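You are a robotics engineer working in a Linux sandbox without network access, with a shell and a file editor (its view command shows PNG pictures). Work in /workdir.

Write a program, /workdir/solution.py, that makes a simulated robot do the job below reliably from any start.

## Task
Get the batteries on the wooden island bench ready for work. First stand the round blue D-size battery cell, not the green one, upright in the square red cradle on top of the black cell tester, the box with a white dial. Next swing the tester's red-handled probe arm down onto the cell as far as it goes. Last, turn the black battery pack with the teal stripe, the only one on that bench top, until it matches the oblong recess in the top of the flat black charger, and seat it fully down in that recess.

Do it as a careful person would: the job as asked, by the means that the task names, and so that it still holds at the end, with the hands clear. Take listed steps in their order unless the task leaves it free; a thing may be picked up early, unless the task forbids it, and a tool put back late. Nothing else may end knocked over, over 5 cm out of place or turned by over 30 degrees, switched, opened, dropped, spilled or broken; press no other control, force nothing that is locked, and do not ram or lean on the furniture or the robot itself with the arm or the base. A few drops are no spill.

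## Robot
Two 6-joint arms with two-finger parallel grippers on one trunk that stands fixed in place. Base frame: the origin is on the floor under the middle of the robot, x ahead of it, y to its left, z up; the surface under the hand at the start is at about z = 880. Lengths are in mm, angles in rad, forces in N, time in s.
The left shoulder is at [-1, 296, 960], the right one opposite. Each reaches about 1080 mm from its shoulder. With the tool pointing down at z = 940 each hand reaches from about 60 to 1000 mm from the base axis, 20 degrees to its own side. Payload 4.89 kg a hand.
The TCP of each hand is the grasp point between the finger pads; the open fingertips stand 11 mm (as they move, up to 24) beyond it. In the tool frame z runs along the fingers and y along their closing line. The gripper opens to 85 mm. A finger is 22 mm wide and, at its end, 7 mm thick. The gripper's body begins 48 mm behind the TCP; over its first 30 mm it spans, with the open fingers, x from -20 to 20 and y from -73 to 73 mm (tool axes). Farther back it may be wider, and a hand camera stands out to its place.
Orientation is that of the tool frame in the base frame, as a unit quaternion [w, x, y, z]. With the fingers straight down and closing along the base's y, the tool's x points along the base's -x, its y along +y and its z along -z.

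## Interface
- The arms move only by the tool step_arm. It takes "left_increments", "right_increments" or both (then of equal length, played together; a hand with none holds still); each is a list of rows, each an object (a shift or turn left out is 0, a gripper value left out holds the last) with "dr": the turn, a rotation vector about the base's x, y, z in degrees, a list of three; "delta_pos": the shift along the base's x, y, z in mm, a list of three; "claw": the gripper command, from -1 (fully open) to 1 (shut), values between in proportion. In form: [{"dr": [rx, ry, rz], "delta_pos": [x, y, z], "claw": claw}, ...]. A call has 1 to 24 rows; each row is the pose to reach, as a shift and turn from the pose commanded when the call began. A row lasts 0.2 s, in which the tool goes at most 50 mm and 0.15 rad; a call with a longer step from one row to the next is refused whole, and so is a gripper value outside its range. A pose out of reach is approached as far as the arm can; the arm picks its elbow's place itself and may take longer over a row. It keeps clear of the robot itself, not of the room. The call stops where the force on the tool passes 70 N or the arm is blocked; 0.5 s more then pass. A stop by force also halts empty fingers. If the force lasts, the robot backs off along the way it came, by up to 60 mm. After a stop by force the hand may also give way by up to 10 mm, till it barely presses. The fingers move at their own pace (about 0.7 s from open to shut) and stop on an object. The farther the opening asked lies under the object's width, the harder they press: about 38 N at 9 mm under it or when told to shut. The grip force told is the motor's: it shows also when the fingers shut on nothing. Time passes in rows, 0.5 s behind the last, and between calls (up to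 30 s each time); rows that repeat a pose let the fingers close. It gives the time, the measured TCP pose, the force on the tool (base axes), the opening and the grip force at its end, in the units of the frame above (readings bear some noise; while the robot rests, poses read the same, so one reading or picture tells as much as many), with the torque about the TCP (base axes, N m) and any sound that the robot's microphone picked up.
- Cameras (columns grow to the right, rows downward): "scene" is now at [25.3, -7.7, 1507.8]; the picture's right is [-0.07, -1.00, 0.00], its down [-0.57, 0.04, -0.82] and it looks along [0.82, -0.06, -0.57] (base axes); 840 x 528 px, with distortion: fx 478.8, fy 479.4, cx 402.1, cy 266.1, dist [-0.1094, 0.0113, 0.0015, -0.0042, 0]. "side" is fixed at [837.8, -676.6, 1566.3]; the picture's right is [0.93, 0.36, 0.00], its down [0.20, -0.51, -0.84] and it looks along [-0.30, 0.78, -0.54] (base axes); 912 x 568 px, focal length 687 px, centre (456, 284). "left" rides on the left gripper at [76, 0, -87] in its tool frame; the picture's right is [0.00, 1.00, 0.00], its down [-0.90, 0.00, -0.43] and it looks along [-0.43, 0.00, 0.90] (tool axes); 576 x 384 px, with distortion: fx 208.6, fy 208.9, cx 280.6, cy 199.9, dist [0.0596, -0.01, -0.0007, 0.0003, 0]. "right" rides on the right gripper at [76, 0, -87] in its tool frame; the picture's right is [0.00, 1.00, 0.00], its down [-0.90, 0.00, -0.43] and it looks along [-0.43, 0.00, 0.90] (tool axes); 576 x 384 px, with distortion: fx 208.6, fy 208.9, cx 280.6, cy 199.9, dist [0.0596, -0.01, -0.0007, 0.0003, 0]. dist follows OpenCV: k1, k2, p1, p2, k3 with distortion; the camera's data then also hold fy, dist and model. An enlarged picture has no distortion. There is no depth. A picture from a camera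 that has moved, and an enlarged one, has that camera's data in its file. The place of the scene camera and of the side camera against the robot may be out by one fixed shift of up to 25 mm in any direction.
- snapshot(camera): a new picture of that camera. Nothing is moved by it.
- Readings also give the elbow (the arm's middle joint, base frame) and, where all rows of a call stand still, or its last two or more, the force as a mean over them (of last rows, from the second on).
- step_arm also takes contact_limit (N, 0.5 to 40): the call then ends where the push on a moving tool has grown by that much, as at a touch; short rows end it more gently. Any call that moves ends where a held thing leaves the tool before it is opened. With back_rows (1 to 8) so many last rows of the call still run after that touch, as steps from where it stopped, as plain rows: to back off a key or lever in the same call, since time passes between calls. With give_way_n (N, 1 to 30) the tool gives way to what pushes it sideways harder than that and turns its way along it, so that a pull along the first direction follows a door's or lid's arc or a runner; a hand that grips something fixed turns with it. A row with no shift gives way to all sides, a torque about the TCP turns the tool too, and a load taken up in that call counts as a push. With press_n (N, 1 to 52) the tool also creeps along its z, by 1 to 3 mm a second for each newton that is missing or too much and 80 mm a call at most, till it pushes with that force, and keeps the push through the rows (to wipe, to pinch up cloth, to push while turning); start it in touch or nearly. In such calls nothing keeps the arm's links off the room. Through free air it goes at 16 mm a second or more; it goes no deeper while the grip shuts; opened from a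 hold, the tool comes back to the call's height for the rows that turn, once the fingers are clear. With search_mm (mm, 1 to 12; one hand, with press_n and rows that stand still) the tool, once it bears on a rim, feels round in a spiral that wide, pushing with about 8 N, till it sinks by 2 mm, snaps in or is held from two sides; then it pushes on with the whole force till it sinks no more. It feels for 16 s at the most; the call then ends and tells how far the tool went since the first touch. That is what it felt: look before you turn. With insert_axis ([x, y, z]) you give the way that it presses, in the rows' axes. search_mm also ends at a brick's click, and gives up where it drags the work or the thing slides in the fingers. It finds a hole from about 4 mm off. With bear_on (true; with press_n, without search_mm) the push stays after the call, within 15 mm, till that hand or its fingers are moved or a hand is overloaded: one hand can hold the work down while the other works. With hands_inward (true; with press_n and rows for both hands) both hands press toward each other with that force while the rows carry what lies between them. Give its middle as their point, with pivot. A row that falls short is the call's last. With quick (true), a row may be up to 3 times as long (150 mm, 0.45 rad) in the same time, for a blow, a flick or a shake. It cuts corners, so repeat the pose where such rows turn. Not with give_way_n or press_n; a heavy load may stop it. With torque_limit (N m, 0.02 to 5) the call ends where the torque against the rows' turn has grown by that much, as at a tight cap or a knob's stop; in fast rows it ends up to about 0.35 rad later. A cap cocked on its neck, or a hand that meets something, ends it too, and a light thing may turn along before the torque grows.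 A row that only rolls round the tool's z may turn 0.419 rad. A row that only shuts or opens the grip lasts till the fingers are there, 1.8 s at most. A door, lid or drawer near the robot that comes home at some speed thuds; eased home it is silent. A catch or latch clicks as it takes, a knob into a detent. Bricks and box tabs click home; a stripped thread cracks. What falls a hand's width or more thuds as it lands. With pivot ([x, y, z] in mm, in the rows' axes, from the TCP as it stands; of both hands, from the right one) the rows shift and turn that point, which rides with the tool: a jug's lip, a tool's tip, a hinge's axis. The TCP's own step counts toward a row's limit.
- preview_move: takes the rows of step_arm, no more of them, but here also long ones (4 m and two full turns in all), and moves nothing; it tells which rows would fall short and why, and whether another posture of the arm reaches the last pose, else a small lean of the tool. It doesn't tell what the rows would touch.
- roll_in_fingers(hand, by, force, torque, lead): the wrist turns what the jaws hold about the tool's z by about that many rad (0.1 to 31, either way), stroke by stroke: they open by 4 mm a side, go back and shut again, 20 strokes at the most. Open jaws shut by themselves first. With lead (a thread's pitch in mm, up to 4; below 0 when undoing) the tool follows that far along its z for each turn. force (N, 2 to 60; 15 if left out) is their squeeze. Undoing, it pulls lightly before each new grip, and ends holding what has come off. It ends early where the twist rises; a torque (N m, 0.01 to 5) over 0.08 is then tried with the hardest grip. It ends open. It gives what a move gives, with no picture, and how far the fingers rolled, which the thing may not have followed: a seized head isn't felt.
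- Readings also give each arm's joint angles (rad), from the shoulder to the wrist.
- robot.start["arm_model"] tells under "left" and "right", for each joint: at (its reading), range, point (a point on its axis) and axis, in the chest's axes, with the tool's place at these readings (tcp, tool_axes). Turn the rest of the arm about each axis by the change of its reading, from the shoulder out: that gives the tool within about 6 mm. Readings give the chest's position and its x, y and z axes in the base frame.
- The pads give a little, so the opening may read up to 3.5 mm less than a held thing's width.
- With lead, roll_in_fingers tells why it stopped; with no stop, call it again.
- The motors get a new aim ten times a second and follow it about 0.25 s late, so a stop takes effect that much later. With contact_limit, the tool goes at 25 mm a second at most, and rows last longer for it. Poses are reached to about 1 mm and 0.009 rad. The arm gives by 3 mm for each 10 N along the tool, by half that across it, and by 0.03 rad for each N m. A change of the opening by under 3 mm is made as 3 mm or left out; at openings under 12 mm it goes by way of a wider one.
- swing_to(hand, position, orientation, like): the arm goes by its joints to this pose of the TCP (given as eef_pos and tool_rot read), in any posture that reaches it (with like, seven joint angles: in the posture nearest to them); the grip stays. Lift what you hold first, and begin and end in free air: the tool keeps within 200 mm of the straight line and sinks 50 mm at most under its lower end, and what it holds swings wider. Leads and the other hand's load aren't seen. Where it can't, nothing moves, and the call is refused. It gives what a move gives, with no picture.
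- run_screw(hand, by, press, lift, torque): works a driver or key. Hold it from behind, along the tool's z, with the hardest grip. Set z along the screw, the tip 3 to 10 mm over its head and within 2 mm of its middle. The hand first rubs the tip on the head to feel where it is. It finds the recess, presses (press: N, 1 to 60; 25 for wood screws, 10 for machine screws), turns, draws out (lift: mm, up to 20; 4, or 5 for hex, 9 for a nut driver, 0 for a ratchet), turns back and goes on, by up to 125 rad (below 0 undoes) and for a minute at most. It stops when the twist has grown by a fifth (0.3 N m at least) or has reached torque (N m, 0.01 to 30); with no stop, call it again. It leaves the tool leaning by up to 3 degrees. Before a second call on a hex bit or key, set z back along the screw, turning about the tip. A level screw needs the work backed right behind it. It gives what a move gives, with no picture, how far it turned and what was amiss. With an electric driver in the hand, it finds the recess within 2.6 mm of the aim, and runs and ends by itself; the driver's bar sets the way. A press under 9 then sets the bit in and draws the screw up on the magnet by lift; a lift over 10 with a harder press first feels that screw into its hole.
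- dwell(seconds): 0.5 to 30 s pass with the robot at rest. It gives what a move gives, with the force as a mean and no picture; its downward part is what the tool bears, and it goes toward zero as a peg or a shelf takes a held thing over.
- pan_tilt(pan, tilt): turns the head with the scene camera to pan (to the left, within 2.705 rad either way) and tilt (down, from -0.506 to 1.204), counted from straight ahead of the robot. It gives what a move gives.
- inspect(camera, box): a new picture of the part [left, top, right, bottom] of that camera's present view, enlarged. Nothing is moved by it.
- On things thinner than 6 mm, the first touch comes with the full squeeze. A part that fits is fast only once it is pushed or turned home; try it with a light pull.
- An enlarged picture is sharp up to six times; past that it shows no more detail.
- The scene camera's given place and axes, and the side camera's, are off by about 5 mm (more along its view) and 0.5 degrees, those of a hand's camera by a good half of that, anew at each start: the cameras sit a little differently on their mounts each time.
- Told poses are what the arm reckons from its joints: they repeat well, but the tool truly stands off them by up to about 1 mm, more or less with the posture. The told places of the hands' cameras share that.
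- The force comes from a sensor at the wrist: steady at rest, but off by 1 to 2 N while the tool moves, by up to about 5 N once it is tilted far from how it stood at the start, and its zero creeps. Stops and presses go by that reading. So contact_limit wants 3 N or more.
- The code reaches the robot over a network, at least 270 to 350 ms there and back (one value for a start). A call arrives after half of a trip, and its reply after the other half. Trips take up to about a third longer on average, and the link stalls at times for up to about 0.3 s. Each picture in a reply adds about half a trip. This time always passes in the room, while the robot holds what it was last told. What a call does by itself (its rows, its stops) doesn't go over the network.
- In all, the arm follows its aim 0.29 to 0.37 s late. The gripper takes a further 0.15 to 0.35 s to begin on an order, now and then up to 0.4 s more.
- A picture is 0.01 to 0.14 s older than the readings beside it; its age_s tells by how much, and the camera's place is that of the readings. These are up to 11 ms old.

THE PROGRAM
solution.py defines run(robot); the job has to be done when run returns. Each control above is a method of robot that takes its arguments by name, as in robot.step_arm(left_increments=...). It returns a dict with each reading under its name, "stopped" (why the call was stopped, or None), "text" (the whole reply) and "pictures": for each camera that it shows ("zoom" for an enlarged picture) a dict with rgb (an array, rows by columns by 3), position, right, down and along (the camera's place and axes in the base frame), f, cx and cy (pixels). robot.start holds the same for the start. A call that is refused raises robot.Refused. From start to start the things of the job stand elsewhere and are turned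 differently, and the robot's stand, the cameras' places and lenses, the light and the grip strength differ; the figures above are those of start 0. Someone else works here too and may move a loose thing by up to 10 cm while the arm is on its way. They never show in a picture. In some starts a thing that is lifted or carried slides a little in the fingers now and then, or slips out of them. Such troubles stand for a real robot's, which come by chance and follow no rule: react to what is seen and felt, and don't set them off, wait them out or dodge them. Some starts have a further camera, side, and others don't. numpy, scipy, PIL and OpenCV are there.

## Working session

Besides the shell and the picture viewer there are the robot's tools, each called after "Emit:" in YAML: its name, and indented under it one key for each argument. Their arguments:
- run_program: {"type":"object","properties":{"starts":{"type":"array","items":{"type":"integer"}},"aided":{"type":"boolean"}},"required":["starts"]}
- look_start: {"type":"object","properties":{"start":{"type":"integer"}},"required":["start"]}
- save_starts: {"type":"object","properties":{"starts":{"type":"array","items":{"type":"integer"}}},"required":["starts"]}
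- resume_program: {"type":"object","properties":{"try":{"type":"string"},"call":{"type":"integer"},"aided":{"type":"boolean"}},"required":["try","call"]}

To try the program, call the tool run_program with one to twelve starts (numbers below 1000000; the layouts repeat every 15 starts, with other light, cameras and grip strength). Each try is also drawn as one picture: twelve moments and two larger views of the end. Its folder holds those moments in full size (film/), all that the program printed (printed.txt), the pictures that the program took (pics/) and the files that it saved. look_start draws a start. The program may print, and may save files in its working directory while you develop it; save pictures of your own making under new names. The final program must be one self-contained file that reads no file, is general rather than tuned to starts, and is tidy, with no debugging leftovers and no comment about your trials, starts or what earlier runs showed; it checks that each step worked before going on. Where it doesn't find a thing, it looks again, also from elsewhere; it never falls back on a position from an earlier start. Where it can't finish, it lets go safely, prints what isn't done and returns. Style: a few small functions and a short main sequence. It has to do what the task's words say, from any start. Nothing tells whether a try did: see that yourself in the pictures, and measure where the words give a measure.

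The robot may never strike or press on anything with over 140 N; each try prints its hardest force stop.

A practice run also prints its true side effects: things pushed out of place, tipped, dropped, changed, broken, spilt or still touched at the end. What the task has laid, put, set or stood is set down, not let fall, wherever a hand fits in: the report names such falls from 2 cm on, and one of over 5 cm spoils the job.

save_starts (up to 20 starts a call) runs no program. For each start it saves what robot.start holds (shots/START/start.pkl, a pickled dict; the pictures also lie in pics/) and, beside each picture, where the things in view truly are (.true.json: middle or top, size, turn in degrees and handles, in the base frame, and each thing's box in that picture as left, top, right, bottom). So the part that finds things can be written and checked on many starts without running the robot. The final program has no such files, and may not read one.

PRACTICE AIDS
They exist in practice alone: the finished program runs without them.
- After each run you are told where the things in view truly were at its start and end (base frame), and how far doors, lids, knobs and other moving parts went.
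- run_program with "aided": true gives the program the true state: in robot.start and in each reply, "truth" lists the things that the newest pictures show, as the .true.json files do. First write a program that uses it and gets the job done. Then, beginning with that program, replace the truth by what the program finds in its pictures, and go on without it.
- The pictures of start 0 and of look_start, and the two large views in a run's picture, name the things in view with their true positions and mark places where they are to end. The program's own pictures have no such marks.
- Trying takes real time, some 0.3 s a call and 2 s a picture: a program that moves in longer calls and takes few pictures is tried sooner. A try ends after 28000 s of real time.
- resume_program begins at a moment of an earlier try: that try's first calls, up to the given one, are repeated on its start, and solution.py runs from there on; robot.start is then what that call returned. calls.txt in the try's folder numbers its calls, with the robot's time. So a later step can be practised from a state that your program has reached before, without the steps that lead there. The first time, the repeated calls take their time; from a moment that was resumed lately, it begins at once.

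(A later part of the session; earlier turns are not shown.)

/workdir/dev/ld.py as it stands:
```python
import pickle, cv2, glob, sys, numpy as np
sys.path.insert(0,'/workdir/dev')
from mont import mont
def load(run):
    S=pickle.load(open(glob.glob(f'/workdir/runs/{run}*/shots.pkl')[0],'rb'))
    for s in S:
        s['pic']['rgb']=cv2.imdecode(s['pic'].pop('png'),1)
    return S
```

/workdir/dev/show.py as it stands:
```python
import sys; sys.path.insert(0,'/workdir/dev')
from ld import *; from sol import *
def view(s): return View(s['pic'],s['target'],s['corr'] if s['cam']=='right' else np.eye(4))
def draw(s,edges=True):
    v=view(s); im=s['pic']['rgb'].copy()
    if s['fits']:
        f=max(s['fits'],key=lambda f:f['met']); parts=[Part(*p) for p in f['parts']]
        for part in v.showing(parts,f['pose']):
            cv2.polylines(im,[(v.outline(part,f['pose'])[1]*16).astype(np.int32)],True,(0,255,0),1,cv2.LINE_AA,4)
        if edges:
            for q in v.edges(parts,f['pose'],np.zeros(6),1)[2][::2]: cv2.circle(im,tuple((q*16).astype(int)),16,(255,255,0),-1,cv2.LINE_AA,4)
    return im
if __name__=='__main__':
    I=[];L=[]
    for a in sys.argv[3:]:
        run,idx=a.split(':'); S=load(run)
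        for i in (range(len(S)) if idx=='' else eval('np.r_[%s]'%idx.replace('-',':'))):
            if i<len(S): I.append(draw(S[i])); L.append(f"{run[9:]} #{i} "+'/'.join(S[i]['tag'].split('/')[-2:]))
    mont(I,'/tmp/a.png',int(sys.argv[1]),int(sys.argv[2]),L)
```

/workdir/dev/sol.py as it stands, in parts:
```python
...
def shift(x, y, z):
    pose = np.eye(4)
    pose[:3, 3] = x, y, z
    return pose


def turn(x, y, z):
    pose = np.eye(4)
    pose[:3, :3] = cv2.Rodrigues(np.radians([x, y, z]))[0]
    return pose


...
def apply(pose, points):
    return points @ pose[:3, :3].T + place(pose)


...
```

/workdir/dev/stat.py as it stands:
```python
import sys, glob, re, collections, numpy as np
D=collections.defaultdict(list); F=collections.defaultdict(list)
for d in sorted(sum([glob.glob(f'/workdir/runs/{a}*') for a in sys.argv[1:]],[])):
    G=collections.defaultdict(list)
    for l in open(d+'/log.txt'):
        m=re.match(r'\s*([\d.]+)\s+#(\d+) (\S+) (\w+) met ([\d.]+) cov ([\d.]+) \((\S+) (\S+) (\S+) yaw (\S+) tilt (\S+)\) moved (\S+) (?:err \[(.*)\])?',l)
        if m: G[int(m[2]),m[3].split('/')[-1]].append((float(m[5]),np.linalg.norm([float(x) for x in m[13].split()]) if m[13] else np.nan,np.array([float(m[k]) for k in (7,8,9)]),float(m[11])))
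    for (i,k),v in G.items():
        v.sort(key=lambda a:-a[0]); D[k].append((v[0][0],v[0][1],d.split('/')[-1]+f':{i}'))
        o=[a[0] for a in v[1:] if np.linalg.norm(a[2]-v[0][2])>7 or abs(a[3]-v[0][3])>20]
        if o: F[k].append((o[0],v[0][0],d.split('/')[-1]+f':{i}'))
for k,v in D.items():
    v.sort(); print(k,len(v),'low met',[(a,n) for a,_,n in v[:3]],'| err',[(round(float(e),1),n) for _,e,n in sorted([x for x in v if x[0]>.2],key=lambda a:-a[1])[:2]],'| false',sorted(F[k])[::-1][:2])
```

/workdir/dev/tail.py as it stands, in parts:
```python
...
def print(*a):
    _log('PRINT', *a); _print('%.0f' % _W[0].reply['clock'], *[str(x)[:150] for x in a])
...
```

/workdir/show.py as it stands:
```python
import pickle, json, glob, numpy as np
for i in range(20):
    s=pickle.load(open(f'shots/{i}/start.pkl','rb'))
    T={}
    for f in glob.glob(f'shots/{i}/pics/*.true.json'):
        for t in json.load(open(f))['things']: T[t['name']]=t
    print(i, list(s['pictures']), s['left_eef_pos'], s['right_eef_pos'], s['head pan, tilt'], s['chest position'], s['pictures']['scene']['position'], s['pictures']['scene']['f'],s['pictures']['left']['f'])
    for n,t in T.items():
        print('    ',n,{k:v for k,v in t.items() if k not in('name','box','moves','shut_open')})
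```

Emit:
run_program:
  starts: [100,101,102,103,104,105,106,107,108,109,110,111]
  aided: true

```text
start 100: the program ran to its end; ended at 260 s after 155 calls; force stops 0; side effects: none; picture: runs/019_start100/film.png
truly, at the start (base frame, mm): blue d cell middle [688.0, -257.0, 910.0], turned -46.0 degrees; cell tester cradle top [824.0, -25.0, 955.0], turned -45.0 degrees; cell tester probe middle [853.0, 4.0, 1100.0], turned to 0.0 degrees (shut 0.0, open 90.0); battery pack middle [600.0, -86.0, 906.0], turned -23.0 degrees; charger dock top [677.0, 111.0, 920.0], turned -45.0 degrees
truly, at the end (base frame, mm): blue d cell middle [825.0, -23.0, 985.0], turned -120.0 degrees; cell tester cradle top [824.0, -25.0, 955.0], turned -45.0 degrees; cell tester probe middle [795.0, -54.0, 1019.0], turned to 89.2 degrees (shut 0.0, open 90.0); battery pack middle [676.0, 111.0, 946.0], turned -45.0 degrees; charger dock top [677.0, 111.0, 920.0], turned -45.0 degrees; cell test button middle [764.0, -35.0, 962.0], slid to -0.0 (shut 0.0, open 5.0); pack charger middle [682.0, 117.0, 906.0], turned -45.0 degrees; cell tester middle [812.0, -37.0, 952.0], turned -45.0 degrees; pack charger cord middle [835.0, 180.0, 919.0]; pack charger plug middle [902.0, 209.0, 1010.0], turned -45.0 degrees; green d cell middle [711.0, -208.0, 910.0], turned -45.0 degrees; soldering station middle [994.0, -166.0, 927.0], turned -45.0 degrees; trailer lamp board middle [810.0, -307.0, 889.0], turned -45.0 degrees; soldering station switch middle [964.0, -246.0, 919.0], turned to -0.0 degrees (shut 0.0, open 50.0)
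truly, parts that move: cell tester probe turns from 0 (shut) to 90 (open) degrees: 0 at the start, 0 to 89.4 on the way, 89.2 at the end; cell test button slides from 0 (shut) to 5 (open) mm: -0 at the start, -0 to -0 on the way, -0 at the end; batteries drawer slides from 0 (shut) to 336 (open) mm: 0 at the start, 0 to 0 on the way, 0 at the end; soldering station switch turns from 0 (shut) to 50 (open) degrees: -0 at the start, -0 to -0 on the way, -0 at the end; wire drawer slides from 0 (shut) to 336 (open) mm: 0 at the start, 0 to 0 on the way, 0 at the end
57 Starting over: stopped in row 5 (right hand): the held thing left the tool; the commanded pose is now the measured one
95 Starting over: stopped in row 10 (right hand): the held thing left the tool; the commanded pose is now the measured one

start 101: the program ran to its end; ended at 169 s after 101 calls; force stops 0; side effects: none; picture: runs/019_start101/film.png
truly, at the start (base frame, mm): blue d cell middle [690.0, -283.0, 910.0], turned -36.0 degrees; cell tester cradle top [824.0, -25.0, 955.0], turned -45.0 degrees; cell tester probe middle [853.0, 4.0, 1100.0], turned to 0.0 degrees (shut 0.0, open 90.0); battery pack middle [566.0, -2.0, 906.0], turned 90.0 degrees; charger dock top [677.0, 111.0, 920.0], turned -45.0 degrees
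truly, at the end (base frame, mm): blue d cell middle [825.0, -24.0, 985.0], turned -36.0 degrees; cell tester cradle top [824.0, -25.0, 955.0], turned -45.0 degrees; cell tester probe middle [795.0, -54.0, 1019.0], turned to 89.3 degrees (shut 0.0, open 90.0); battery pack middle [676.0, 111.0, 946.0], turned 135.0 degrees; charger dock top [677.0, 111.0, 920.0], turned -45.0 degrees; cell test button middle [764.0, -35.0, 962.0], slid to -0.0 (shut 0.0, open 5.0); pack charger middle [682.0, 117.0, 906.0], turned -45.0 degrees; cell tester middle [812.0, -37.0, 952.0], turned -45.0 degrees; pack charger cord middle [835.0, 180.0, 919.0]; pack charger plug middle [902.0, 209.0, 1010.0], turned -45.0 degrees; green d cell middle [711.0, -209.0, 910.0], turned -45.0 degrees; soldering station middle [993.0, -166.0, 927.0], turned -45.0 degrees; trailer lamp board middle [810.0, -308.0, 889.0], turned -45.0 degrees; soldering station switch middle [964.0, -247.0, 919.0], turned to -0.0 degrees (shut 0.0, open 50.0)
truly, parts that move: cell tester probe turns from 0 (shut) to 90 (open) degrees: 0 at the start, 0 to 89.4 on the way, 89.3 at the end; cell test button slides from 0 (shut) to 5 (open) mm: -0 at the start, -0 to -0 on the way, -0 at the end; batteries drawer slides from 0 (shut) to 336 (open) mm: 0 at the start, 0 to 0 on the way, 0 at the end; soldering station switch turns from 0 (shut) to 50 (open) degrees: -0 at the start, -0 to -0 on the way, -0 at the end
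123 Starting over: the battery pack is not where it should be

start 102: the program ran to its end; ended at 161 s after 101 calls; force stops 0; side effects: none; picture: runs/019_start102/film.png
truly, at the start (base frame, mm): blue d cell middle [769.0, -191.0, 910.0], turned 130.0 degrees; cell tester cradle top [824.0, -25.0, 955.0], turned -45.0 degrees; cell tester probe middle [853.0, 4.0, 1100.0], turned to 0.0 degrees (shut 0.0, open 90.0); battery pack middle [578.0, -34.0, 906.0], turned 143.0 degrees; charger dock top [677.0, 111.0, 920.0], turned -45.0 degrees
truly, at the end (base frame, mm): blue d cell middle [823.0, -25.0, 985.0], turned 130.0 degrees; cell tester cradle top [824.0, -25.0, 955.0], turned -45.0 degrees; cell tester probe middle [795.0, -54.0, 1019.0], turned to 89.3 degrees (shut 0.0, open 90.0); battery pack middle [676.0, 110.0, 946.0], turned 135.0 degrees; charger dock top [677.0, 111.0, 920.0], turned -45.0 degrees; cell test button middle [764.0, -35.0, 962.0], slid to -0.0 (shut 0.0, open 5.0); pack charger middle [682.0, 117.0, 906.0], turned -45.0 degrees; cell tester middle [812.0, -37.0, 952.0], turned -45.0 degrees; pack charger cord middle [835.0, 180.0, 919.0]; pack charger plug middle [902.0, 209.0, 1010.0], turned -45.0 degrees; green d cell middle [711.0, -208.0, 910.0], turned -45.0 degrees; soldering station middle [994.0, -166.0, 927.0], turned -45.0 degrees; trailer lamp board middle [810.0, -307.0, 889.0], turned -45.0 degrees; soldering station switch middle [964.0, -246.0, 919.0], turned to -0.0 degrees (shut 0.0, open 50.0)
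truly, parts that move: cell tester probe turns from 0 (shut) to 90 (open) degrees: 0 at the start, 0 to 89.4 on the way, 89.3 at the end; cell test button slides from 0 (shut) to 5 (open) mm: -0 at the start, -0 to -0 on the way, -0 at the end; batteries drawer slides from 0 (shut) to 336 (open) mm: 0 at the start, 0 to 0 on the way, 0 at the end; soldering station switch turns from 0 (shut) to 50 (open) degrees: -0 at the start, -0 to -0 on the way, -0 at the end
48 Starting over: the blue cell is not where it should be

start 103: the program ran to its end; ended at 164 s after 101 calls; force stops 0; side effects: none; picture: runs/019_start103/film.png
truly, at the start (base frame, mm): blue d cell middle [783.0, -216.0, 910.0], turned -57.0 degrees; cell tester cradle top [824.0, -25.0, 955.0], turned -45.0 degrees; cell tester probe middle [853.0, 4.0, 1100.0], turned to 0.0 degrees (shut 0.0, open 90.0); battery pack middle [513.0, -120.0, 906.0], turned 98.0 degrees; charger dock top [677.0, 111.0, 920.0], turned -45.0 degrees
truly, at the end (base frame, mm): blue d cell middle [823.0, -25.0, 985.0], turned -58.0 degrees; cell tester cradle top [824.0, -25.0, 955.0], turned -45.0 degrees; cell tester probe middle [795.0, -54.0, 1019.0], turned to 89.3 degrees (shut 0.0, open 90.0); battery pack middle [676.0, 111.0, 946.0], turned 135.0 degrees; charger dock top [677.0, 111.0, 920.0], turned -45.0 degrees; cell test button middle [764.0, -35.0, 962.0], slid to -0.0 (shut 0.0, open 5.0); pack charger middle [682.0, 117.0, 906.0], turned -45.0 degrees; cell tester middle [812.0, -37.0, 952.0], turned -45.0 degrees; pack charger cord middle [835.0, 180.0, 919.0]; pack charger plug middle [902.0, 209.0, 1010.0], turned -45.0 degrees; green d cell middle [711.0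, -208.0, 910.0], turned -45.0 degrees; soldering station middle [994.0, -166.0, 927.0], turned -45.0 degrees; trailer lamp board middle [810.0, -307.0, 889.0], turned -45.0 degrees; soldering station switch middle [964.0, -246.0, 919.0], turned to -0.0 degrees (shut 0.0, open 50.0)
truly, parts that move: cell tester probe turns from 0 (shut) to 90 (open) degrees: 0 at the start, 0 to 89.4 on the way, 89.3 at the end; cell test button slides from 0 (shut) to 5 (open) mm: -0 at the start, -0 to -0 on the way, -0 at the end; batteries drawer slides from 0 (shut) to 336 (open) mm: 0 at the start, 0 to 0 on the way, 0 at the end; soldering station switch turns from 0 (shut) to 50 (open) degrees: -0 at the start, -0 to -0 on the way, -0 at the end
48 Starting over: the blue cell is not where it should be

start 104: the program ran to its end; ended at 150 s after 91 calls; force stops 0; side effects: none; picture: runs/019_start104/film.png
truly, at the start (base frame, mm): blue d cell middle [798.0, -186.0, 910.0], turned 9.0 degrees; cell tester cradle top [824.0, -25.0, 955.0], turned -45.0 degrees; cell tester probe middle [853.0, 4.0, 1100.0], turned to 0.0 degrees (shut 0.0, open 90.0); battery pack middle [603.0, -70.0, 906.0], turned 101.0 degrees; charger dock top [677.0, 111.0, 920.0], turned -45.0 degrees
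truly, at the end (base frame, mm): blue d cell middle [825.0, -25.0, 985.0], turned 9.0 degrees; cell tester cradle top [824.0, -25.0, 955.0], turned -45.0 degrees; cell tester probe middle [795.0, -54.0, 1019.0], turned to 89.3 degrees (shut 0.0, open 90.0); battery pack middle [677.0, 111.0, 946.0], turned 135.0 degrees; charger dock top [677.0, 111.0, 920.0], turned -45.0 degrees; cell test button middle [764.0, -35.0, 962.0], slid to -0.0 (shut 0.0, open 5.0); pack charger middle [682.0, 117.0, 906.0], turned -45.0 degrees; cell tester middle [812.0, -37.0, 952.0], turned -45.0 degrees; pack charger cord middle [835.0, 180.0, 919.0]; pack charger plug middle [902.0, 209.0, 1010.0], turned -45.0 degrees; green d cell middle [711.0, -208.0, 910.0], turned -45.0 degrees; soldering station middle [994.0, -166.0, 927.0], turned -45.0 degrees; trailer lamp board middle [810.0, -307.0, 889.0], turned -45.0 degrees; soldering station switch middle [964.0, -246.0, 919.0], turned to -0.0 degrees (shut 0.0, open 50.0)
truly, parts that move: cell tester probe turns from 0 (shut) to 90 (open) degrees: 0 at the start, 0 to 89.4 on the way, 89.3 at the end; cell test button slides from 0 (shut) to 5 (open) mm: -0 at the start, -0 to -0 on the way, -0 at the end; batteries drawer slides from 0 (shut) to 336 (open) mm: 0 at the start, 0 to 0 on the way, 0 at the end; soldering station switch turns from 0 (shut) to 50 (open) degrees: -0 at the start, -0 to -0 on the way, -0 at the end

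start 105: the program ran to its end; ended at 166 s after 101 calls; force stops 0; side effects: none; picture: runs/019_start105/film.png
truly, at the start (base frame, mm): blue d cell middle [610.0, -211.0, 910.0], turned -36.0 degrees; cell tester cradle top [824.0, -25.0, 955.0], turned -45.0 degrees; cell tester probe middle [853.0, 4.0, 1100.0], turned to 0.0 degrees (shut 0.0, open 90.0); battery pack middle [525.0, -97.0, 906.0], turned -172.0 degrees; charger dock top [677.0, 111.0, 920.0], turned -45.0 degrees
truly, at the end (base frame, mm): blue d cell middle [825.0, -23.0, 985.0], turned -36.0 degrees; cell tester cradle top [824.0, -25.0, 955.0], turned -45.0 degrees; cell tester probe middle [795.0, -54.0, 1019.0], turned to 89.2 degrees (shut 0.0, open 90.0); battery pack middle [677.0, 111.0, 946.0], turned 135.0 degrees; charger dock top [677.0, 111.0, 920.0], turned -45.0 degrees; cell test button middle [764.0, -35.0, 962.0], slid to -0.0 (shut 0.0, open 5.0); pack charger middle [682.0, 117.0, 906.0], turned -45.0 degrees; cell tester middle [812.0, -37.0, 952.0], turned -45.0 degrees; pack charger cord middle [835.0, 180.0, 919.0]; pack charger plug middle [902.0, 209.0, 1010.0], turned -45.0 degrees; green d cell middle [711.0, -208.0, 910.0], turned -45.0 degrees; soldering station middle [994.0, -166.0, 927.0], turned -45.0 degrees; trailer lamp board middle [810.0, -307.0, 889.0], turned -45.0 degrees; soldering station switch middle [964.0, -246.0, 919.0], turned to -0.0 degrees (shut 0.0, open 50.0)
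truly, parts that move: cell tester probe turns from 0 (shut) to 90 (open) degrees: 0 at the start, 0 to 89.4 on the way, 89.2 at the end; cell test button slides from 0 (shut) to 5 (open) mm: -0 at the start, -0 to -0 on the way, -0 at the end; batteries drawer slides from 0 (shut) to 336 (open) mm: 0 at the start, 0 to 0 on the way, 0 at the end; soldering station switch turns from 0 (shut) to 50 (open) degrees: -0 at the start, -0 to -0 on the way, -0 at the end
120 Starting over: the battery pack is not where it should be

start 106: the program ran to its end; ended at 145 s after 91 calls; force stops 0; side effects: none; picture: runs/019_start106/film.png
truly, at the start (base frame, mm): blue d cell middle [637.0, -228.0, 910.0], turned 40.0 degrees; cell tester cradle top [824.0, -25.0, 955.0], turned -45.0 degrees; cell tester probe middle [853.0, 4.0, 1100.0], turned to 0.0 degrees (shut 0.0, open 90.0); battery pack middle [554.0, 2.0, 906.0], turned 131.0 degrees; charger dock top [677.0, 111.0, 920.0], turned -45.0 degrees
truly, at the end (base frame, mm): blue d cell middle [826.0, -24.0, 985.0], turned 36.0 degrees; cell tester cradle top [824.0, -25.0, 955.0], turned -45.0 degrees; cell tester probe middle [795.0, -54.0, 1019.0], turned to 89.2 degrees (shut 0.0, open 90.0); battery pack middle [676.0, 112.0, 946.0], turned 135.0 degrees; charger dock top [677.0, 111.0, 920.0], turned -45.0 degrees; cell test button middle [764.0, -35.0, 962.0], slid to -0.0 (shut 0.0, open 5.0); pack charger middle [682.0, 117.0, 906.0], turned -45.0 degrees; cell tester middle [812.0, -37.0, 952.0], turned -45.0 degrees; pack charger cord middle [835.0, 180.0, 919.0]; pack charger plug middle [902.0, 209.0, 1010.0], turned -45.0 degrees; green d cell middle [711.0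, -208.0, 910.0], turned -45.0 degrees; soldering station middle [994.0, -166.0, 927.0], turned -45.0 degrees; trailer lamp board middle [810.0, -307.0, 889.0], turned -45.0 degrees; soldering station switch middle [964.0, -246.0, 919.0], turned to -0.0 degrees (shut 0.0, open 50.0)
truly, parts that move: cell tester probe turns from 0 (shut) to 90 (open) degrees: 0 at the start, 0 to 89.4 on the way, 89.2 at the end; cell test button slides from 0 (shut) to 5 (open) mm: -0 at the start, -0 to -0 on the way, -0 at the end; batteries drawer slides from 0 (shut) to 336 (open) mm: 0 at the start, 0 to 0 on the way, 0 at the end; soldering station switch turns from 0 (shut) to 50 (open) degrees: -0 at the start, -0 to -0 on the way, -0 at the end

start 107: the program ran to its end; ended at 151 s after 91 calls; force stops 0; side effects: none; picture: runs/019_start107/film.png
truly, at the start (base frame, mm): blue d cell middle [583.0, -262.0, 910.0], turned 56.0 degrees; cell tester cradle top [788.0, -60.0, 955.0], turned -45.0 degrees; cell tester probe middle [817.0, -31.0, 1100.0], turned to 0.0 degrees (shut 0.0, open 90.0); battery pack middle [486.0, -91.0, 906.0], turned 59.0 degrees; charger dock top [641.0, 76.0, 920.0], turned -45.0 degrees
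truly, at the end (base frame, mm): blue d cell middle [789.0, -58.0, 985.0], turned 56.0 degrees; cell tester cradle top [788.0, -60.0, 955.0], turned -45.0 degrees; cell tester probe middle [759.0, -89.0, 1019.0], turned to 89.2 degrees (shut 0.0, open 90.0); battery pack middle [641.0, 76.0, 946.0], turned 135.0 degrees; charger dock top [641.0, 76.0, 920.0], turned -45.0 degrees; cell test button middle [728.0, -71.0, 962.0], slid to -0.0 (shut 0.0, open 5.0); pack charger middle [647.0, 81.0, 906.0], turned -45.0 degrees; cell tester middle [776.0, -72.0, 952.0], turned -45.0 degrees; pack charger cord middle [799.0, 145.0, 919.0]; pack charger plug middle [867.0, 174.0, 1010.0], turned -45.0 degrees; green d cell middle [675.0, -244.0, 910.0], turned -45.0 degrees; soldering station middle [958.0, -201.0, 927.0], turned -45.0 degrees; trailer lamp board middle [774.0, -343.0, 889.0], turned -45.0 degrees; soldering station switch middle [929.0, -282.0, 919.0], turned to -0.0 degrees (shut 0.0, open 50.0)
truly, parts that move: cell tester probe turns from 0 (shut) to 90 (open) degrees: 0 at the start, 0 to 89.3 on the way, 89.2 at the end; cell test button slides from 0 (shut) to 5 (open) mm: -0 at the start, -0 to -0 on the way, -0 at the end; soldering station switch turns from 0 (shut) to 50 (open) degrees: -0 at the start, -0 to -0 on the way, -0 at the end

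start 108: the program ran to its end; ended at 169 s after 101 calls; force stops 0; side effects: none; picture: runs/019_start108/film.png
truly, at the start (base frame, mm): blue d cell middle [744.0, -202.0, 910.0], turned -81.0 degrees; cell tester cradle top [824.0, -95.0, 955.0], turned -45.0 degrees; cell tester probe middle [853.0, -66.0, 1100.0], turned to 0.0 degrees (shut 0.0, open 90.0); battery pack middle [552.0, -161.0, 906.0], turned 21.0 degrees; charger dock top [677.0, 40.0, 920.0], turned -45.0 degrees; green d cell middle [711.0, -279.0, 910.0], turned -45.0 degrees
truly, at the end (base frame, mm): blue d cell middle [825.0, -94.0, 985.0], turned -82.0 degrees; cell tester cradle top [824.0, -95.0, 955.0], turned -45.0 degrees; cell tester probe middle [795.0, -124.0, 1019.0], turned to 89.2 degrees (shut 0.0, open 90.0); battery pack middle [676.0, 40.0, 946.0], turned -45.0 degrees; charger dock top [677.0, 40.0, 920.0], turned -45.0 degrees; cell test button middle [764.0, -106.0, 962.0], slid to -0.0 (shut 0.0, open 5.0); pack charger middle [682.0, 46.0, 906.0], turned -45.0 degrees; cell tester middle [812.0, -107.0, 952.0], turned -45.0 degrees; pack charger cord middle [835.0, 109.0, 919.0]; pack charger plug middle [902.0, 138.0, 1010.0], turned -45.0 degrees; green d cell middle [711.0, -279.0, 910.0], turned -45.0 degrees; soldering station middle [994.0, -237.0, 927.0], turned -45.0 degrees; trailer lamp board middle [810.0, -378.0, 889.0], turned -45.0 degrees; soldering station switch middle [964.0, -317.0, 919.0], turned to -0.0 degrees (shut 0.0, open 50.0)
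truly, parts that move: cell tester probe turns from 0 (shut) to 90 (open) degrees: 0 at the start, 0 to 89.4 on the way, 89.2 at the end; cell test button slides from 0 (shut) to 5 (open) mm: -0 at the start, -0 to -0 on the way, -0 at the end; soldering station switch turns from 0 (shut) to 50 (open) degrees: -0 at the start, -0 to -0 on the way, -0 at the end
48 Starting over: the blue cell is not where it should be

start 109: the program ran to its end; ended at 145 s after 91 calls; force stops 0; side effects: none; picture: runs/019_start109/film.png
truly, at the start (base frame, mm): blue d cell middle [753.0, -145.0, 910.0], turned 58.0 degrees; cell tester cradle top [824.0, -25.0, 955.0], turned -45.0 degrees; cell tester probe middle [853.0, 4.0, 1100.0], turned to 0.0 degrees (shut 0.0, open 90.0); battery pack middle [552.0, -91.0, 906.0], turned 123.0 degrees; charger dock top [677.0, 111.0, 920.0], turned -45.0 degrees
truly, at the end (base frame, mm): blue d cell middle [825.0, -23.0, 985.0], turned 58.0 degrees; cell tester cradle top [824.0, -25.0, 955.0], turned -45.0 degrees; cell tester probe middle [795.0, -54.0, 1019.0], turned to 89.2 degrees (shut 0.0, open 90.0); battery pack middle [678.0, 112.0, 946.0], turned 135.0 degrees; charger dock top [677.0, 111.0, 920.0], turned -45.0 degrees; cell test button middle [764.0, -35.0, 962.0], slid to -0.0 (shut 0.0, open 5.0); pack charger middle [682.0, 117.0, 906.0], turned -45.0 degrees; cell tester middle [812.0, -37.0, 952.0], turned -45.0 degrees; pack charger cord middle [835.0, 180.0, 919.0]; pack charger plug middle [902.0, 209.0, 1010.0], turned -45.0 degrees; green d cell middle [711.0, -209.0, 910.0], turned -45.0 degrees; soldering station middle [993.0, -166.0, 927.0], turned -45.0 degrees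; trailer lamp board middle [810.0, -308.0, 889.0], turned -45.0 degrees; soldering station switch middle [964.0, -247.0, 919.0], turned to -0.0 degrees (shut 0.0, open 50.0)
truly, parts that move: cell tester probe turns from 0 (shut) to 90 (open) degrees: 0 at the start, 0 to 89.4 on the way, 89.2 at the end; cell test button slides from 0 (shut) to 5 (open) mm: -0 at the start, -0 to -0 on the way, -0 at the end; batteries drawer slides from 0 (shut) to 336 (open) mm: 0 at the start, 0 to 0 on the way, 0 at the end; soldering station switch turns from 0 (shut) to 50 (open) degrees: -0 at the start, -0 to -0 on the way, -0 at the end

start 110: the program ran to its end; ended at 159 s after 101 calls; force stops 0; side effects: none; picture: runs/019_start110/film.png
truly, at the start (base frame, mm): blue d cell middle [735.0, -146.0, 910.0], turned -156.0 degrees; cell tester cradle top [824.0, -25.0, 955.0], turned -45.0 degrees; cell tester probe middle [853.0, 4.0, 1100.0], turned to 0.0 degrees (shut 0.0, open 90.0); battery pack middle [487.0, -81.0, 906.0], turned 78.0 degrees; charger dock top [677.0, 111.0, 920.0], turned -45.0 degrees
truly, at the end (base frame, mm): blue d cell middle [825.0, -24.0, 985.0], turned -151.0 degrees; cell tester cradle top [824.0, -25.0, 955.0], turned -45.0 degrees; cell tester probe middle [795.0, -54.0, 1019.0], turned to 89.2 degrees (shut 0.0, open 90.0); battery pack middle [676.0, 112.0, 946.0], turned 135.0 degrees; charger dock top [677.0, 111.0, 920.0], turned -45.0 degrees; cell test button middle [764.0, -35.0, 962.0], slid to -0.0 (shut 0.0, open 5.0); pack charger middle [682.0, 117.0, 906.0], turned -45.0 degrees; cell tester middle [812.0, -37.0, 952.0], turned -45.0 degrees; pack charger cord middle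 [835.0, 180.0, 919.0]; pack charger plug middle [902.0, 209.0, 1010.0], turned -45.0 degrees; green d cell middle [711.0, -209.0, 910.0], turned -45.0 degrees; soldering station middle [993.0, -166.0, 927.0], turned -45.0 degrees; trailer lamp board middle [810.0, -308.0, 889.0], turned -45.0 degrees; soldering station switch middle [964.0, -247.0, 919.0], turned to -0.0 degrees (shut 0.0, open 50.0)
truly, parts that move: cell tester probe turns from 0 (shut) to 90 (open) degrees: 0 at the start, 0 to 89.4 on the way, 89.2 at the end; cell test button slides from 0 (shut) to 5 (open) mm: -0 at the start, -0 to -0 on the way, -0 at the end; batteries drawer slides from 0 (shut) to 336 (open) mm: 0 at the start, 0 to 0 on the way, 0 at the end; soldering station switch turns from 0 (shut) to 50 (open) degrees: -0 at the start, -0 to -0 on the way, -0 at the end
45 Starting over: the blue cell is not where it should be

start 111: the program ran to its end; ended at 188 s after 116 calls; force stops 0; side effects: none; picture: runs/019_start111/film.png
truly, at the start (base frame, mm): blue d cell middle [733.0, -339.0, 910.0], turned -38.0 degrees; cell tester cradle top [824.0, -25.0, 955.0], turned -45.0 degrees; cell tester probe middle [853.0, 4.0, 1100.0], turned to 0.0 degrees (shut 0.0, open 90.0); battery pack middle [489.0, -95.0, 906.0], turned -40.0 degrees; charger dock top [677.0, 111.0, 920.0], turned -45.0 degrees
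truly, at the end (base frame, mm): blue d cell middle [825.0, -25.0, 985.0], turned -24.0 degrees; cell tester cradle top [824.0, -25.0, 955.0], turned -45.0 degrees; cell tester probe middle [795.0, -54.0, 1019.0], turned to 89.3 degrees (shut 0.0, open 90.0); battery pack middle [677.0, 110.0, 946.0], turned -45.0 degrees; charger dock top [677.0, 111.0, 920.0], turned -45.0 degrees; cell test button middle [764.0, -35.0, 962.0], slid to -0.0 (shut 0.0, open 5.0); pack charger middle [682.0, 117.0, 906.0], turned -45.0 degrees; cell tester middle [812.0, -37.0, 952.0], turned -45.0 degrees; pack charger cord middle [835.0, 180.0, 919.0]; pack charger plug middle [902.0, 209.0, 1010.0], turned -45.0 degrees; green d cell middle [711.0, -208.0, 910.0], turned -45.0 degrees; soldering station middle [994.0, -166.0, 927.0], turned -45.0 degrees; trailer lamp board middle [810.0, -307.0, 889.0], turned -45.0 degrees; soldering station switch middle [964.0, -246.0, 919.0], turned to -0.0 degrees (shut 0.0, open 50.0)
truly, parts that move: cell tester probe turns from 0 (shut) to 90 (open) degrees: 0 at the start, 0 to 89.4 on the way, 89.3 at the end; cell test button slides from 0 (shut) to 5 (open) mm: -0 at the start, -0 to -0 on the way, -0 at the end; batteries drawer slides from 0 (shut) to 336 (open) mm: 0 at the start, 0 to 0 on the way, 0 at the end; soldering station switch turns from 0 (shut) to 50 (open) degrees: -0 at the start, -0 to -0 on the way, -0 at the end; heat gun switch turns from 0 (shut) to 50 (open) degrees: -0 at the start, -0 to -0 on the way, -0 at the end; wire drawer slides from 0 (shut) to 336 (open) mm: 0 at the start, 0 to 0 on the way, 0 at the end
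47 Starting over: the blue cell is not where it should be
73 Starting over: stopped in row 5 (right hand): the held thing left the tool; the commanded pose is now the measured one
```

```bash
cd /workdir; python dev/stat.py 019 | cut -c1-330; grep -h -E 'room' runs/019_*/log.txt | cut -c1-130 | awk '{print $NF}' | tr '\n' ' '; grep -h 'heard' runs/019_*/log.txt | sed 's/.*heard/heard/' | sort | uniq -c
```

```text
locate:recess 24 low met [(1.0, '019_start110:24'), (1.0, '019_start105:1'), (1.0, '019_start103:24')] | err [(9.9, '019_start100:1'), (4.7, '019_start109:1')] | false [(0.59, 1.0, '019_start111:29'), (0.59, 1.0, '019_start106:21')]
calibrate 12 low met [(0.95, '019_start104:5'), (0.95, '019_start100:5'), (0.95, '019_start110:5')] | err [(1.8, '019_start107:5'), (1.7, '019_start109:5')] | false []
locate:cradle 12 low met [(0.95, '019_start100:6'), (0.98, '019_start105:6'), (0.99, '019_start103:6')] | err [(2.3, '019_start107:6'), (2.1, '019_start109:6')] | false [(0.41, 1.0, '019_start110:6'), (0.4, 1.0, '019_start108:6')]
measure:cradle 12 low met [(0.94, '019_start103:7'), (0.95, '019_start102:7'), (0.96, '019_start104:7')] | err [(2.4, '019_start106:7'), (1.7, '019_start105:7')] | false []
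locate:cell 21 low met [(0.68, '019_start103:12'), (0.71, '019_start103:9'), (0.72, '019_start105:9')] | err [(3.4, '019_start100:23'), (2.3, '019_start107:9')] | false [(0.5, 0.9, '019_start107:9'), (0.49, 0.86, '019_start106:9')]
pick:cell 53 low met [(0.0, '019_start110:10'), (0.0, '019_start102:10'), (0.0, '019_start103:10')] | err [(3.3, '019_start100:25'), (3.0, '019_start100:26')] | false []
carry:cell 40 low met [(0.5, '019_start104:14'), (0.5, '019_start108:17'), (0.5, '019_start103:17')] | err [(3.0, '019_start100:29'), (3.0, '019_start109:14')] | false []
set_down:cell 13 low met [(0.31, '019_start100:40'), (0.43, '019_start107:16'), (0.45, '019_start102:19')] | err [(3.7, '019_start106:16'), (2.3, '019_start101:16')] | false []
rests_in:cell 12 low met [(0.69, '019_start100:42'), (0.71, '019_start103:21'), (0.72, '019_start105:18')] | err [(2.6, '019_start102:21'), (2.2, '019_start107:18')] | false []
probe_angle 24 low met [(0.62, '019_start106:20'), (0.77, '019_start100:44'), (0.85, '019_start101:20')] | err [(nan, '019_start106:20'), (nan, '019_start100:44')] | false [(0.35, 0.62, '019_start106:20'), (0.22, 1.0, '019_start111:27')]
measure:recess 12 low met [(0.95, '019_start103:25'), (0.95, '019_start105:22'), (0.95, '019_start107:22')] | err [(1.9, '019_start106:22'), (1.6, '019_start108:25')] | false []
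locate:pack 14 low met [(0.85, '019_start102:27'), (0.86, '019_start105:27'), (0.88, '019_start109:24')] | err [(1.9, '019_start107:24'), (1.7, '019_start101:27')] | false [(0.77, 0.92, '019_start106:24'), (0.69, 0.88, '019_start109:24')]
pick:pack 38 low met [(0.0, '019_start101:25'), (0.0, '019_start105:25'), (0.88, '019_start109:27')] | err [(3.9, '019_start102:29'), (3.5, '019_start102:30')] | false []
carry:pack 36 low met [(0.87, '019_start105:31'), (0.89, '019_start109:28'), (0.89, '019_start109:29')] | err [(3.5, '019_start103:33'), (3.3, '019_start102:32')] | false []
set_down:pack 12 low met [(0.88, '019_start101:34'), (0.89, '019_start104:31'), (0.89, '019_start107:31')] | err [(3.5, '019_start102:34'), (2.9, '019_start103:34')] | false []
rests_in:pack 12 low met [(0.89, '019_start103:36'), (0.9, '019_start107:33'), (0.9, '019_start109:33')] | err [(3.0, '019_start103:36'), (2.6, '019_start102:36')] | false []
0 0 0 0 0 0 1 0 0 0 0 0 0 0 0 0 0 0 0 0 0 0 0 1 0 0 0 0 0 0 0 0 0 0 0 
```

View /workdir/runs/019_start100/film.png

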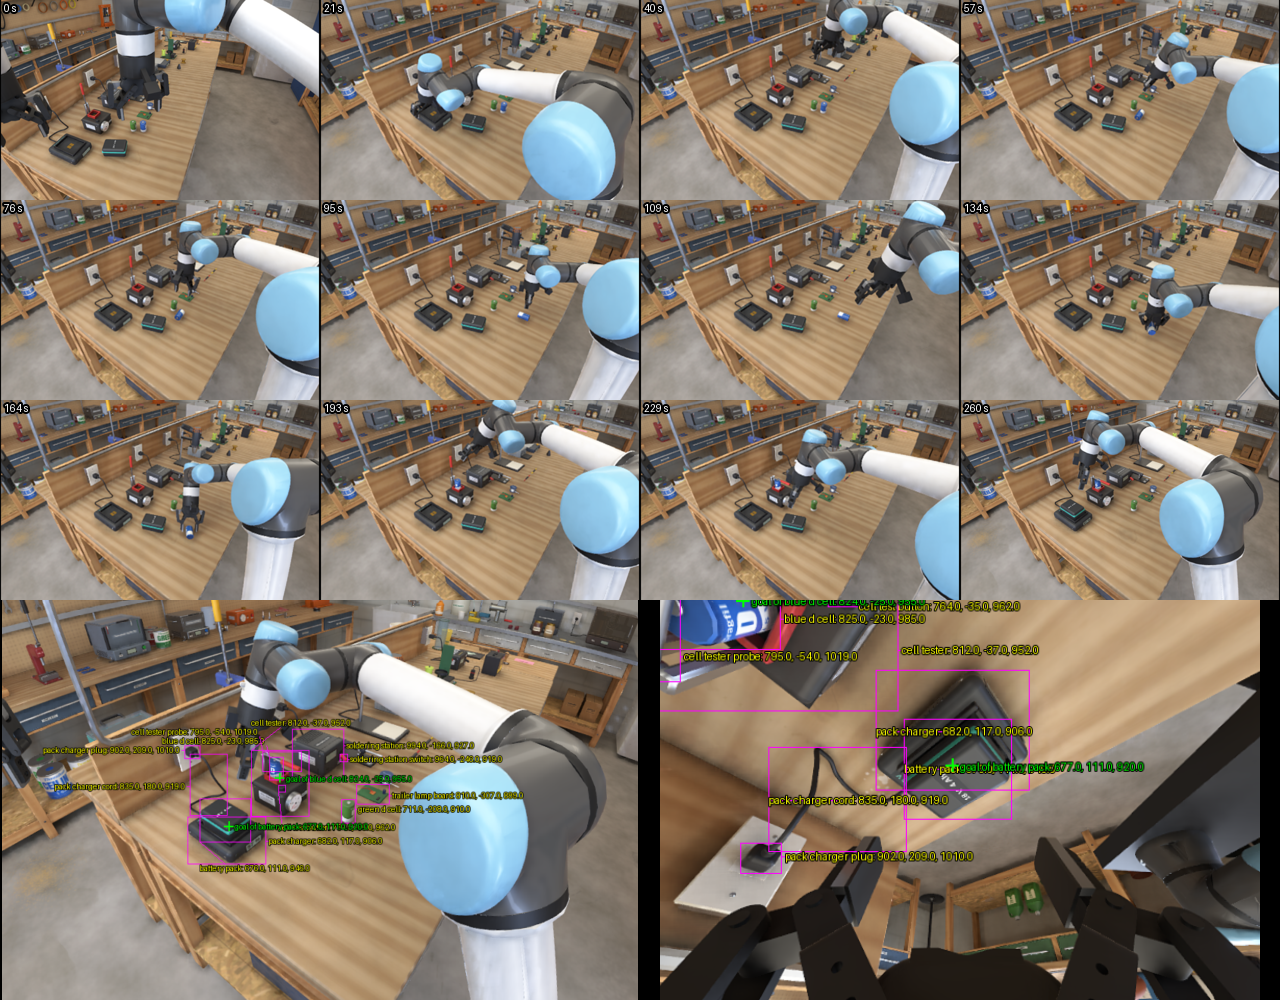

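```bash
cd /workdir; python dev/show.py 4 480 019_start106:19,20 019_start100:43,44; grep -E '#(19|20) ' runs/019_start106/log.txt | cut -c1-150
```

```text
  79.3   #19 lower_probe/probe_angle red met 0.91 cov 0.89 (855.2 4.7 1017.0 yaw 44.8 tilt 0.4) moved 0.3 true 0.0
  79.3   #19 lower_probe/probe_angle red met 0.57 cov 0.78 (855.7 4.8 1017.0 yaw 44.9 tilt 9.9) moved 0.6 true 0.0
  79.3   #19 lower_probe/probe_angle red met 0.16 cov 0.36 (855.1 5.1 1017.0 yaw 45.1 tilt 29.7) moved 0.1 true 0.0
  79.3   #19 lower_probe/probe_angle red met 0.00 cov 0.00 (855.2 5.0 1017.0 yaw 44.8 tilt 45.0) moved 0.0 true 0.0
  79.3   #19 lower_probe/probe_angle red met 0.07 cov 0.00 (855.3 5.1 1017.0 yaw 44.6 tilt 50.4) moved 0.2 true 0.0
  79.3   #19 lower_probe/probe_angle red met 0.15 cov 0.25 (854.7 5.3 1017.0 yaw 59.5 tilt 77.8) moved 0.5 true 0.0
  79.3   #19 lower_probe/probe_angle red met 0.01 cov 0.22 (855.2 5.0 1017.0 yaw -139.0 tilt 90.0) moved 0.0 true 0.0
  98.5   #20 lower_probe/probe_angle red met 0.00 cov 0.00 (855.2 5.0 1017.0 yaw 44.8 tilt 0.0) moved 0.0 true 89.2
  98.5   #20 lower_probe/probe_angle red met 0.00 cov 0.00 (855.2 5.0 1017.0 yaw 44.8 tilt 15.0) moved 0.0 true 89.2
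  98.5   #20 lower_probe/probe_angle red met 0.00 cov 0.00 (855.2 5.0 1017.0 yaw 44.8 tilt 30.0) moved 0.0 true 89.2
  98.5   #20 lower_probe/probe_angle red met 0.00 cov 0.00 (855.2 5.0 1017.0 yaw 44.8 tilt 45.0) moved 0.0 true 89.2
  98.5   #20 lower_probe/probe_angle red met 0.35 cov 0.00 (855.0 5.2 1017.0 yaw 49.3 tilt 60.0) moved 0.3 true 89.2
  98.5   #20 lower_probe/probe_angle red met 0.39 cov 0.58 (855.1 5.0 1017.0 yaw 52.5 tilt 77.3) moved 0.0 true 89.2
  98.5   #20 lower_probe/probe_angle red met 0.62 cov 0.78 (855.1 5.0 1017.0 yaw 32.8 tilt 89.1) moved 0.1 true 89.2
```

View /tmp/a.png

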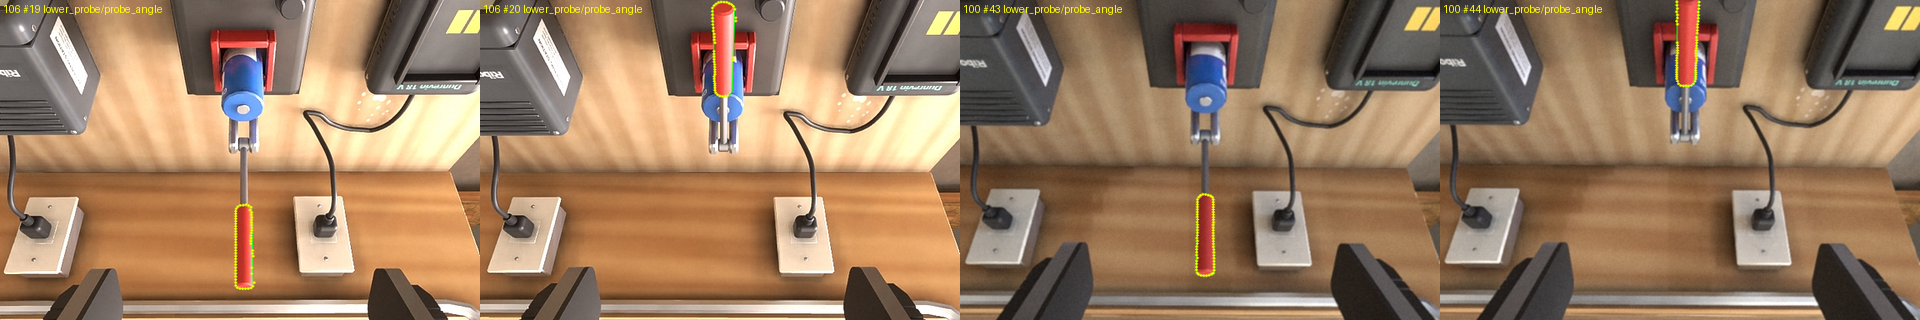

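```bash
cd /workdir; cat > /tmp/mv.py <<'E'
import sys,glob,pickle,numpy as np
sys.path.insert(0,'/workdir/dev')
from sol import *
for d in sorted(sum([glob.glob(f'/workdir/runs/{a}*/shots.pkl') for a in sys.argv[1:]],[])):
    S=pickle.load(open(d,'rb'))
    for name,key in (('blue d cell','cell'),('battery pack','pack')):
        for a,b in zip(S,S[1:]):
            if 'locate:'+key in a['tag'] and 'pick' in b['tag'] or 'pick:'+key in a['tag'] and a['gap']>(50 if key=='cell' else 80):
                if name not in a['T']: continue
                p,q=np.array(a['T'][name]['centre']),np.array(b['T'][name]['centre'])
                if norm(p-q)>12:
                    c=shift(*b['T']['cell tester cradle']['top'])@turn(0,0,45)
                    print(d.split('/')[-2],key,'moved',np.round(apply(inv(c),q)-apply(inv(c),p))[:2],'to',np.round(apply(inv(c),q))[:2],'yaw',a['T'][name]['yaw'],b['T'][name]['yaw'],b['tag'].split('/')[-1])
E
python /tmp/mv.py 012 013 019; python - <<'E'
import json,glob,numpy as np,sys
sys.path.insert(0,'/workdir/dev')
from sol import *
for s in range(15):
    T={}
    for f in glob.glob(f'/workdir/shots/{s}/**/*.true.json',recursive=True):
        d=json.load(open(f))
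        for t in (d if isinstance(d,list) else d.get('things',d.get('truth',[]))): T[t['name']]=t
    c=shift(*T['cell tester cradle']['top'])@turn(0,0,45)
    print(s,np.round(apply(inv(c),np.array(T['blue d cell']['centre'])))[:2],np.round(apply(inv(c),np.array(T['battery pack']['centre'])))[:2],(T['battery pack']['yaw']+45+90)%180-90,end=' | ')
E
```

```text
012_start66 cell moved [38. 35.] to [-248. -122.] yaw -38.0 -30.0 pick:cell
012_start67 cell moved [ 62. -52.] to [-140.   18.] yaw -70.0 -66.0 pick:cell
012_start67 cell moved [11. -8.] to [-129.   11.] yaw -66.0 -66.0 locate:cell
012_start69 cell moved [28. 73.] to [-140.  231.] yaw 72.0 74.0 pick:cell
012_start71 cell moved [-54.  52.] to [-332.  -36.] yaw -36.0 -31.0 pick:cell
013_start85 cell moved [-13.  94.] to [-274.   26.] yaw -46.0 -47.0 pick:cell
013_start86 pack moved [-56. -15.] to [-222.  184.] yaw 90.0 90.0 pick:pack
019_start101 pack moved [ 6. 66.] to [-161.  265.] yaw 90.0 92.0 pick:pack
019_start102 cell moved [-9. 60.] to [-165.  -18.] yaw 130.0 131.0 pick:cell
019_start103 cell moved [ 54. -59.] to [-110. -165.] yaw -57.0 -58.0 pick:cell
019_start105 pack moved [  0. -74.] to [-262.   87.] yaw -172.0 -172.0 pick:pack
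019_start105 pack moved [ -1. -13.] to [-263.   74.] yaw -172.0 -171.0 locate:pack
019_start108 cell moved [-37.  92.] to [-169.   73.] yaw -81.0 -82.0 pick:cell
019_start110 cell moved [ 14. -49.] to [-134.  -72.] yaw -156.0 -153.0 pick:cell
019_start111 cell moved [-59.   6.] to [-346. -152.] yaw -38.0 -37.0 pick:cell
0 [-283.   20.] [-262.  161.] 53.0 | 1 [-276.  -11.] [-173.  209.] -4.0 | 2 [-288.    2.] [-235.  192.] -76.0 | 3 [-132.  -19.] [-239.  146.] 66.0 | 4 [-135.  -35.] [-239.  146.] -12.0 | 5 [-148.  -23.] [-278.  199.] -57.0 | 6 [-286. -158.] [-286.  187.] 5.0 | 7 [-202.   71.] [-202.  197.] -47.0 | 8 [-132. -187.] [-177.   42.] -40.0 | 9 [-167.  158.] [-270.  130.] -16.0 | 10 [-260.  -68.] [-202.  115.] 22.0 | 11 [-277.  -88.] [-166.  199.] -45.0 | 12 [-156.  -78.] [-180.  168.] 8.0 | 13 [-164. -106.] [-287.  153.] -37.0 | 14 [-132.  -95.] [-188.  124.] -34.0 | 
```

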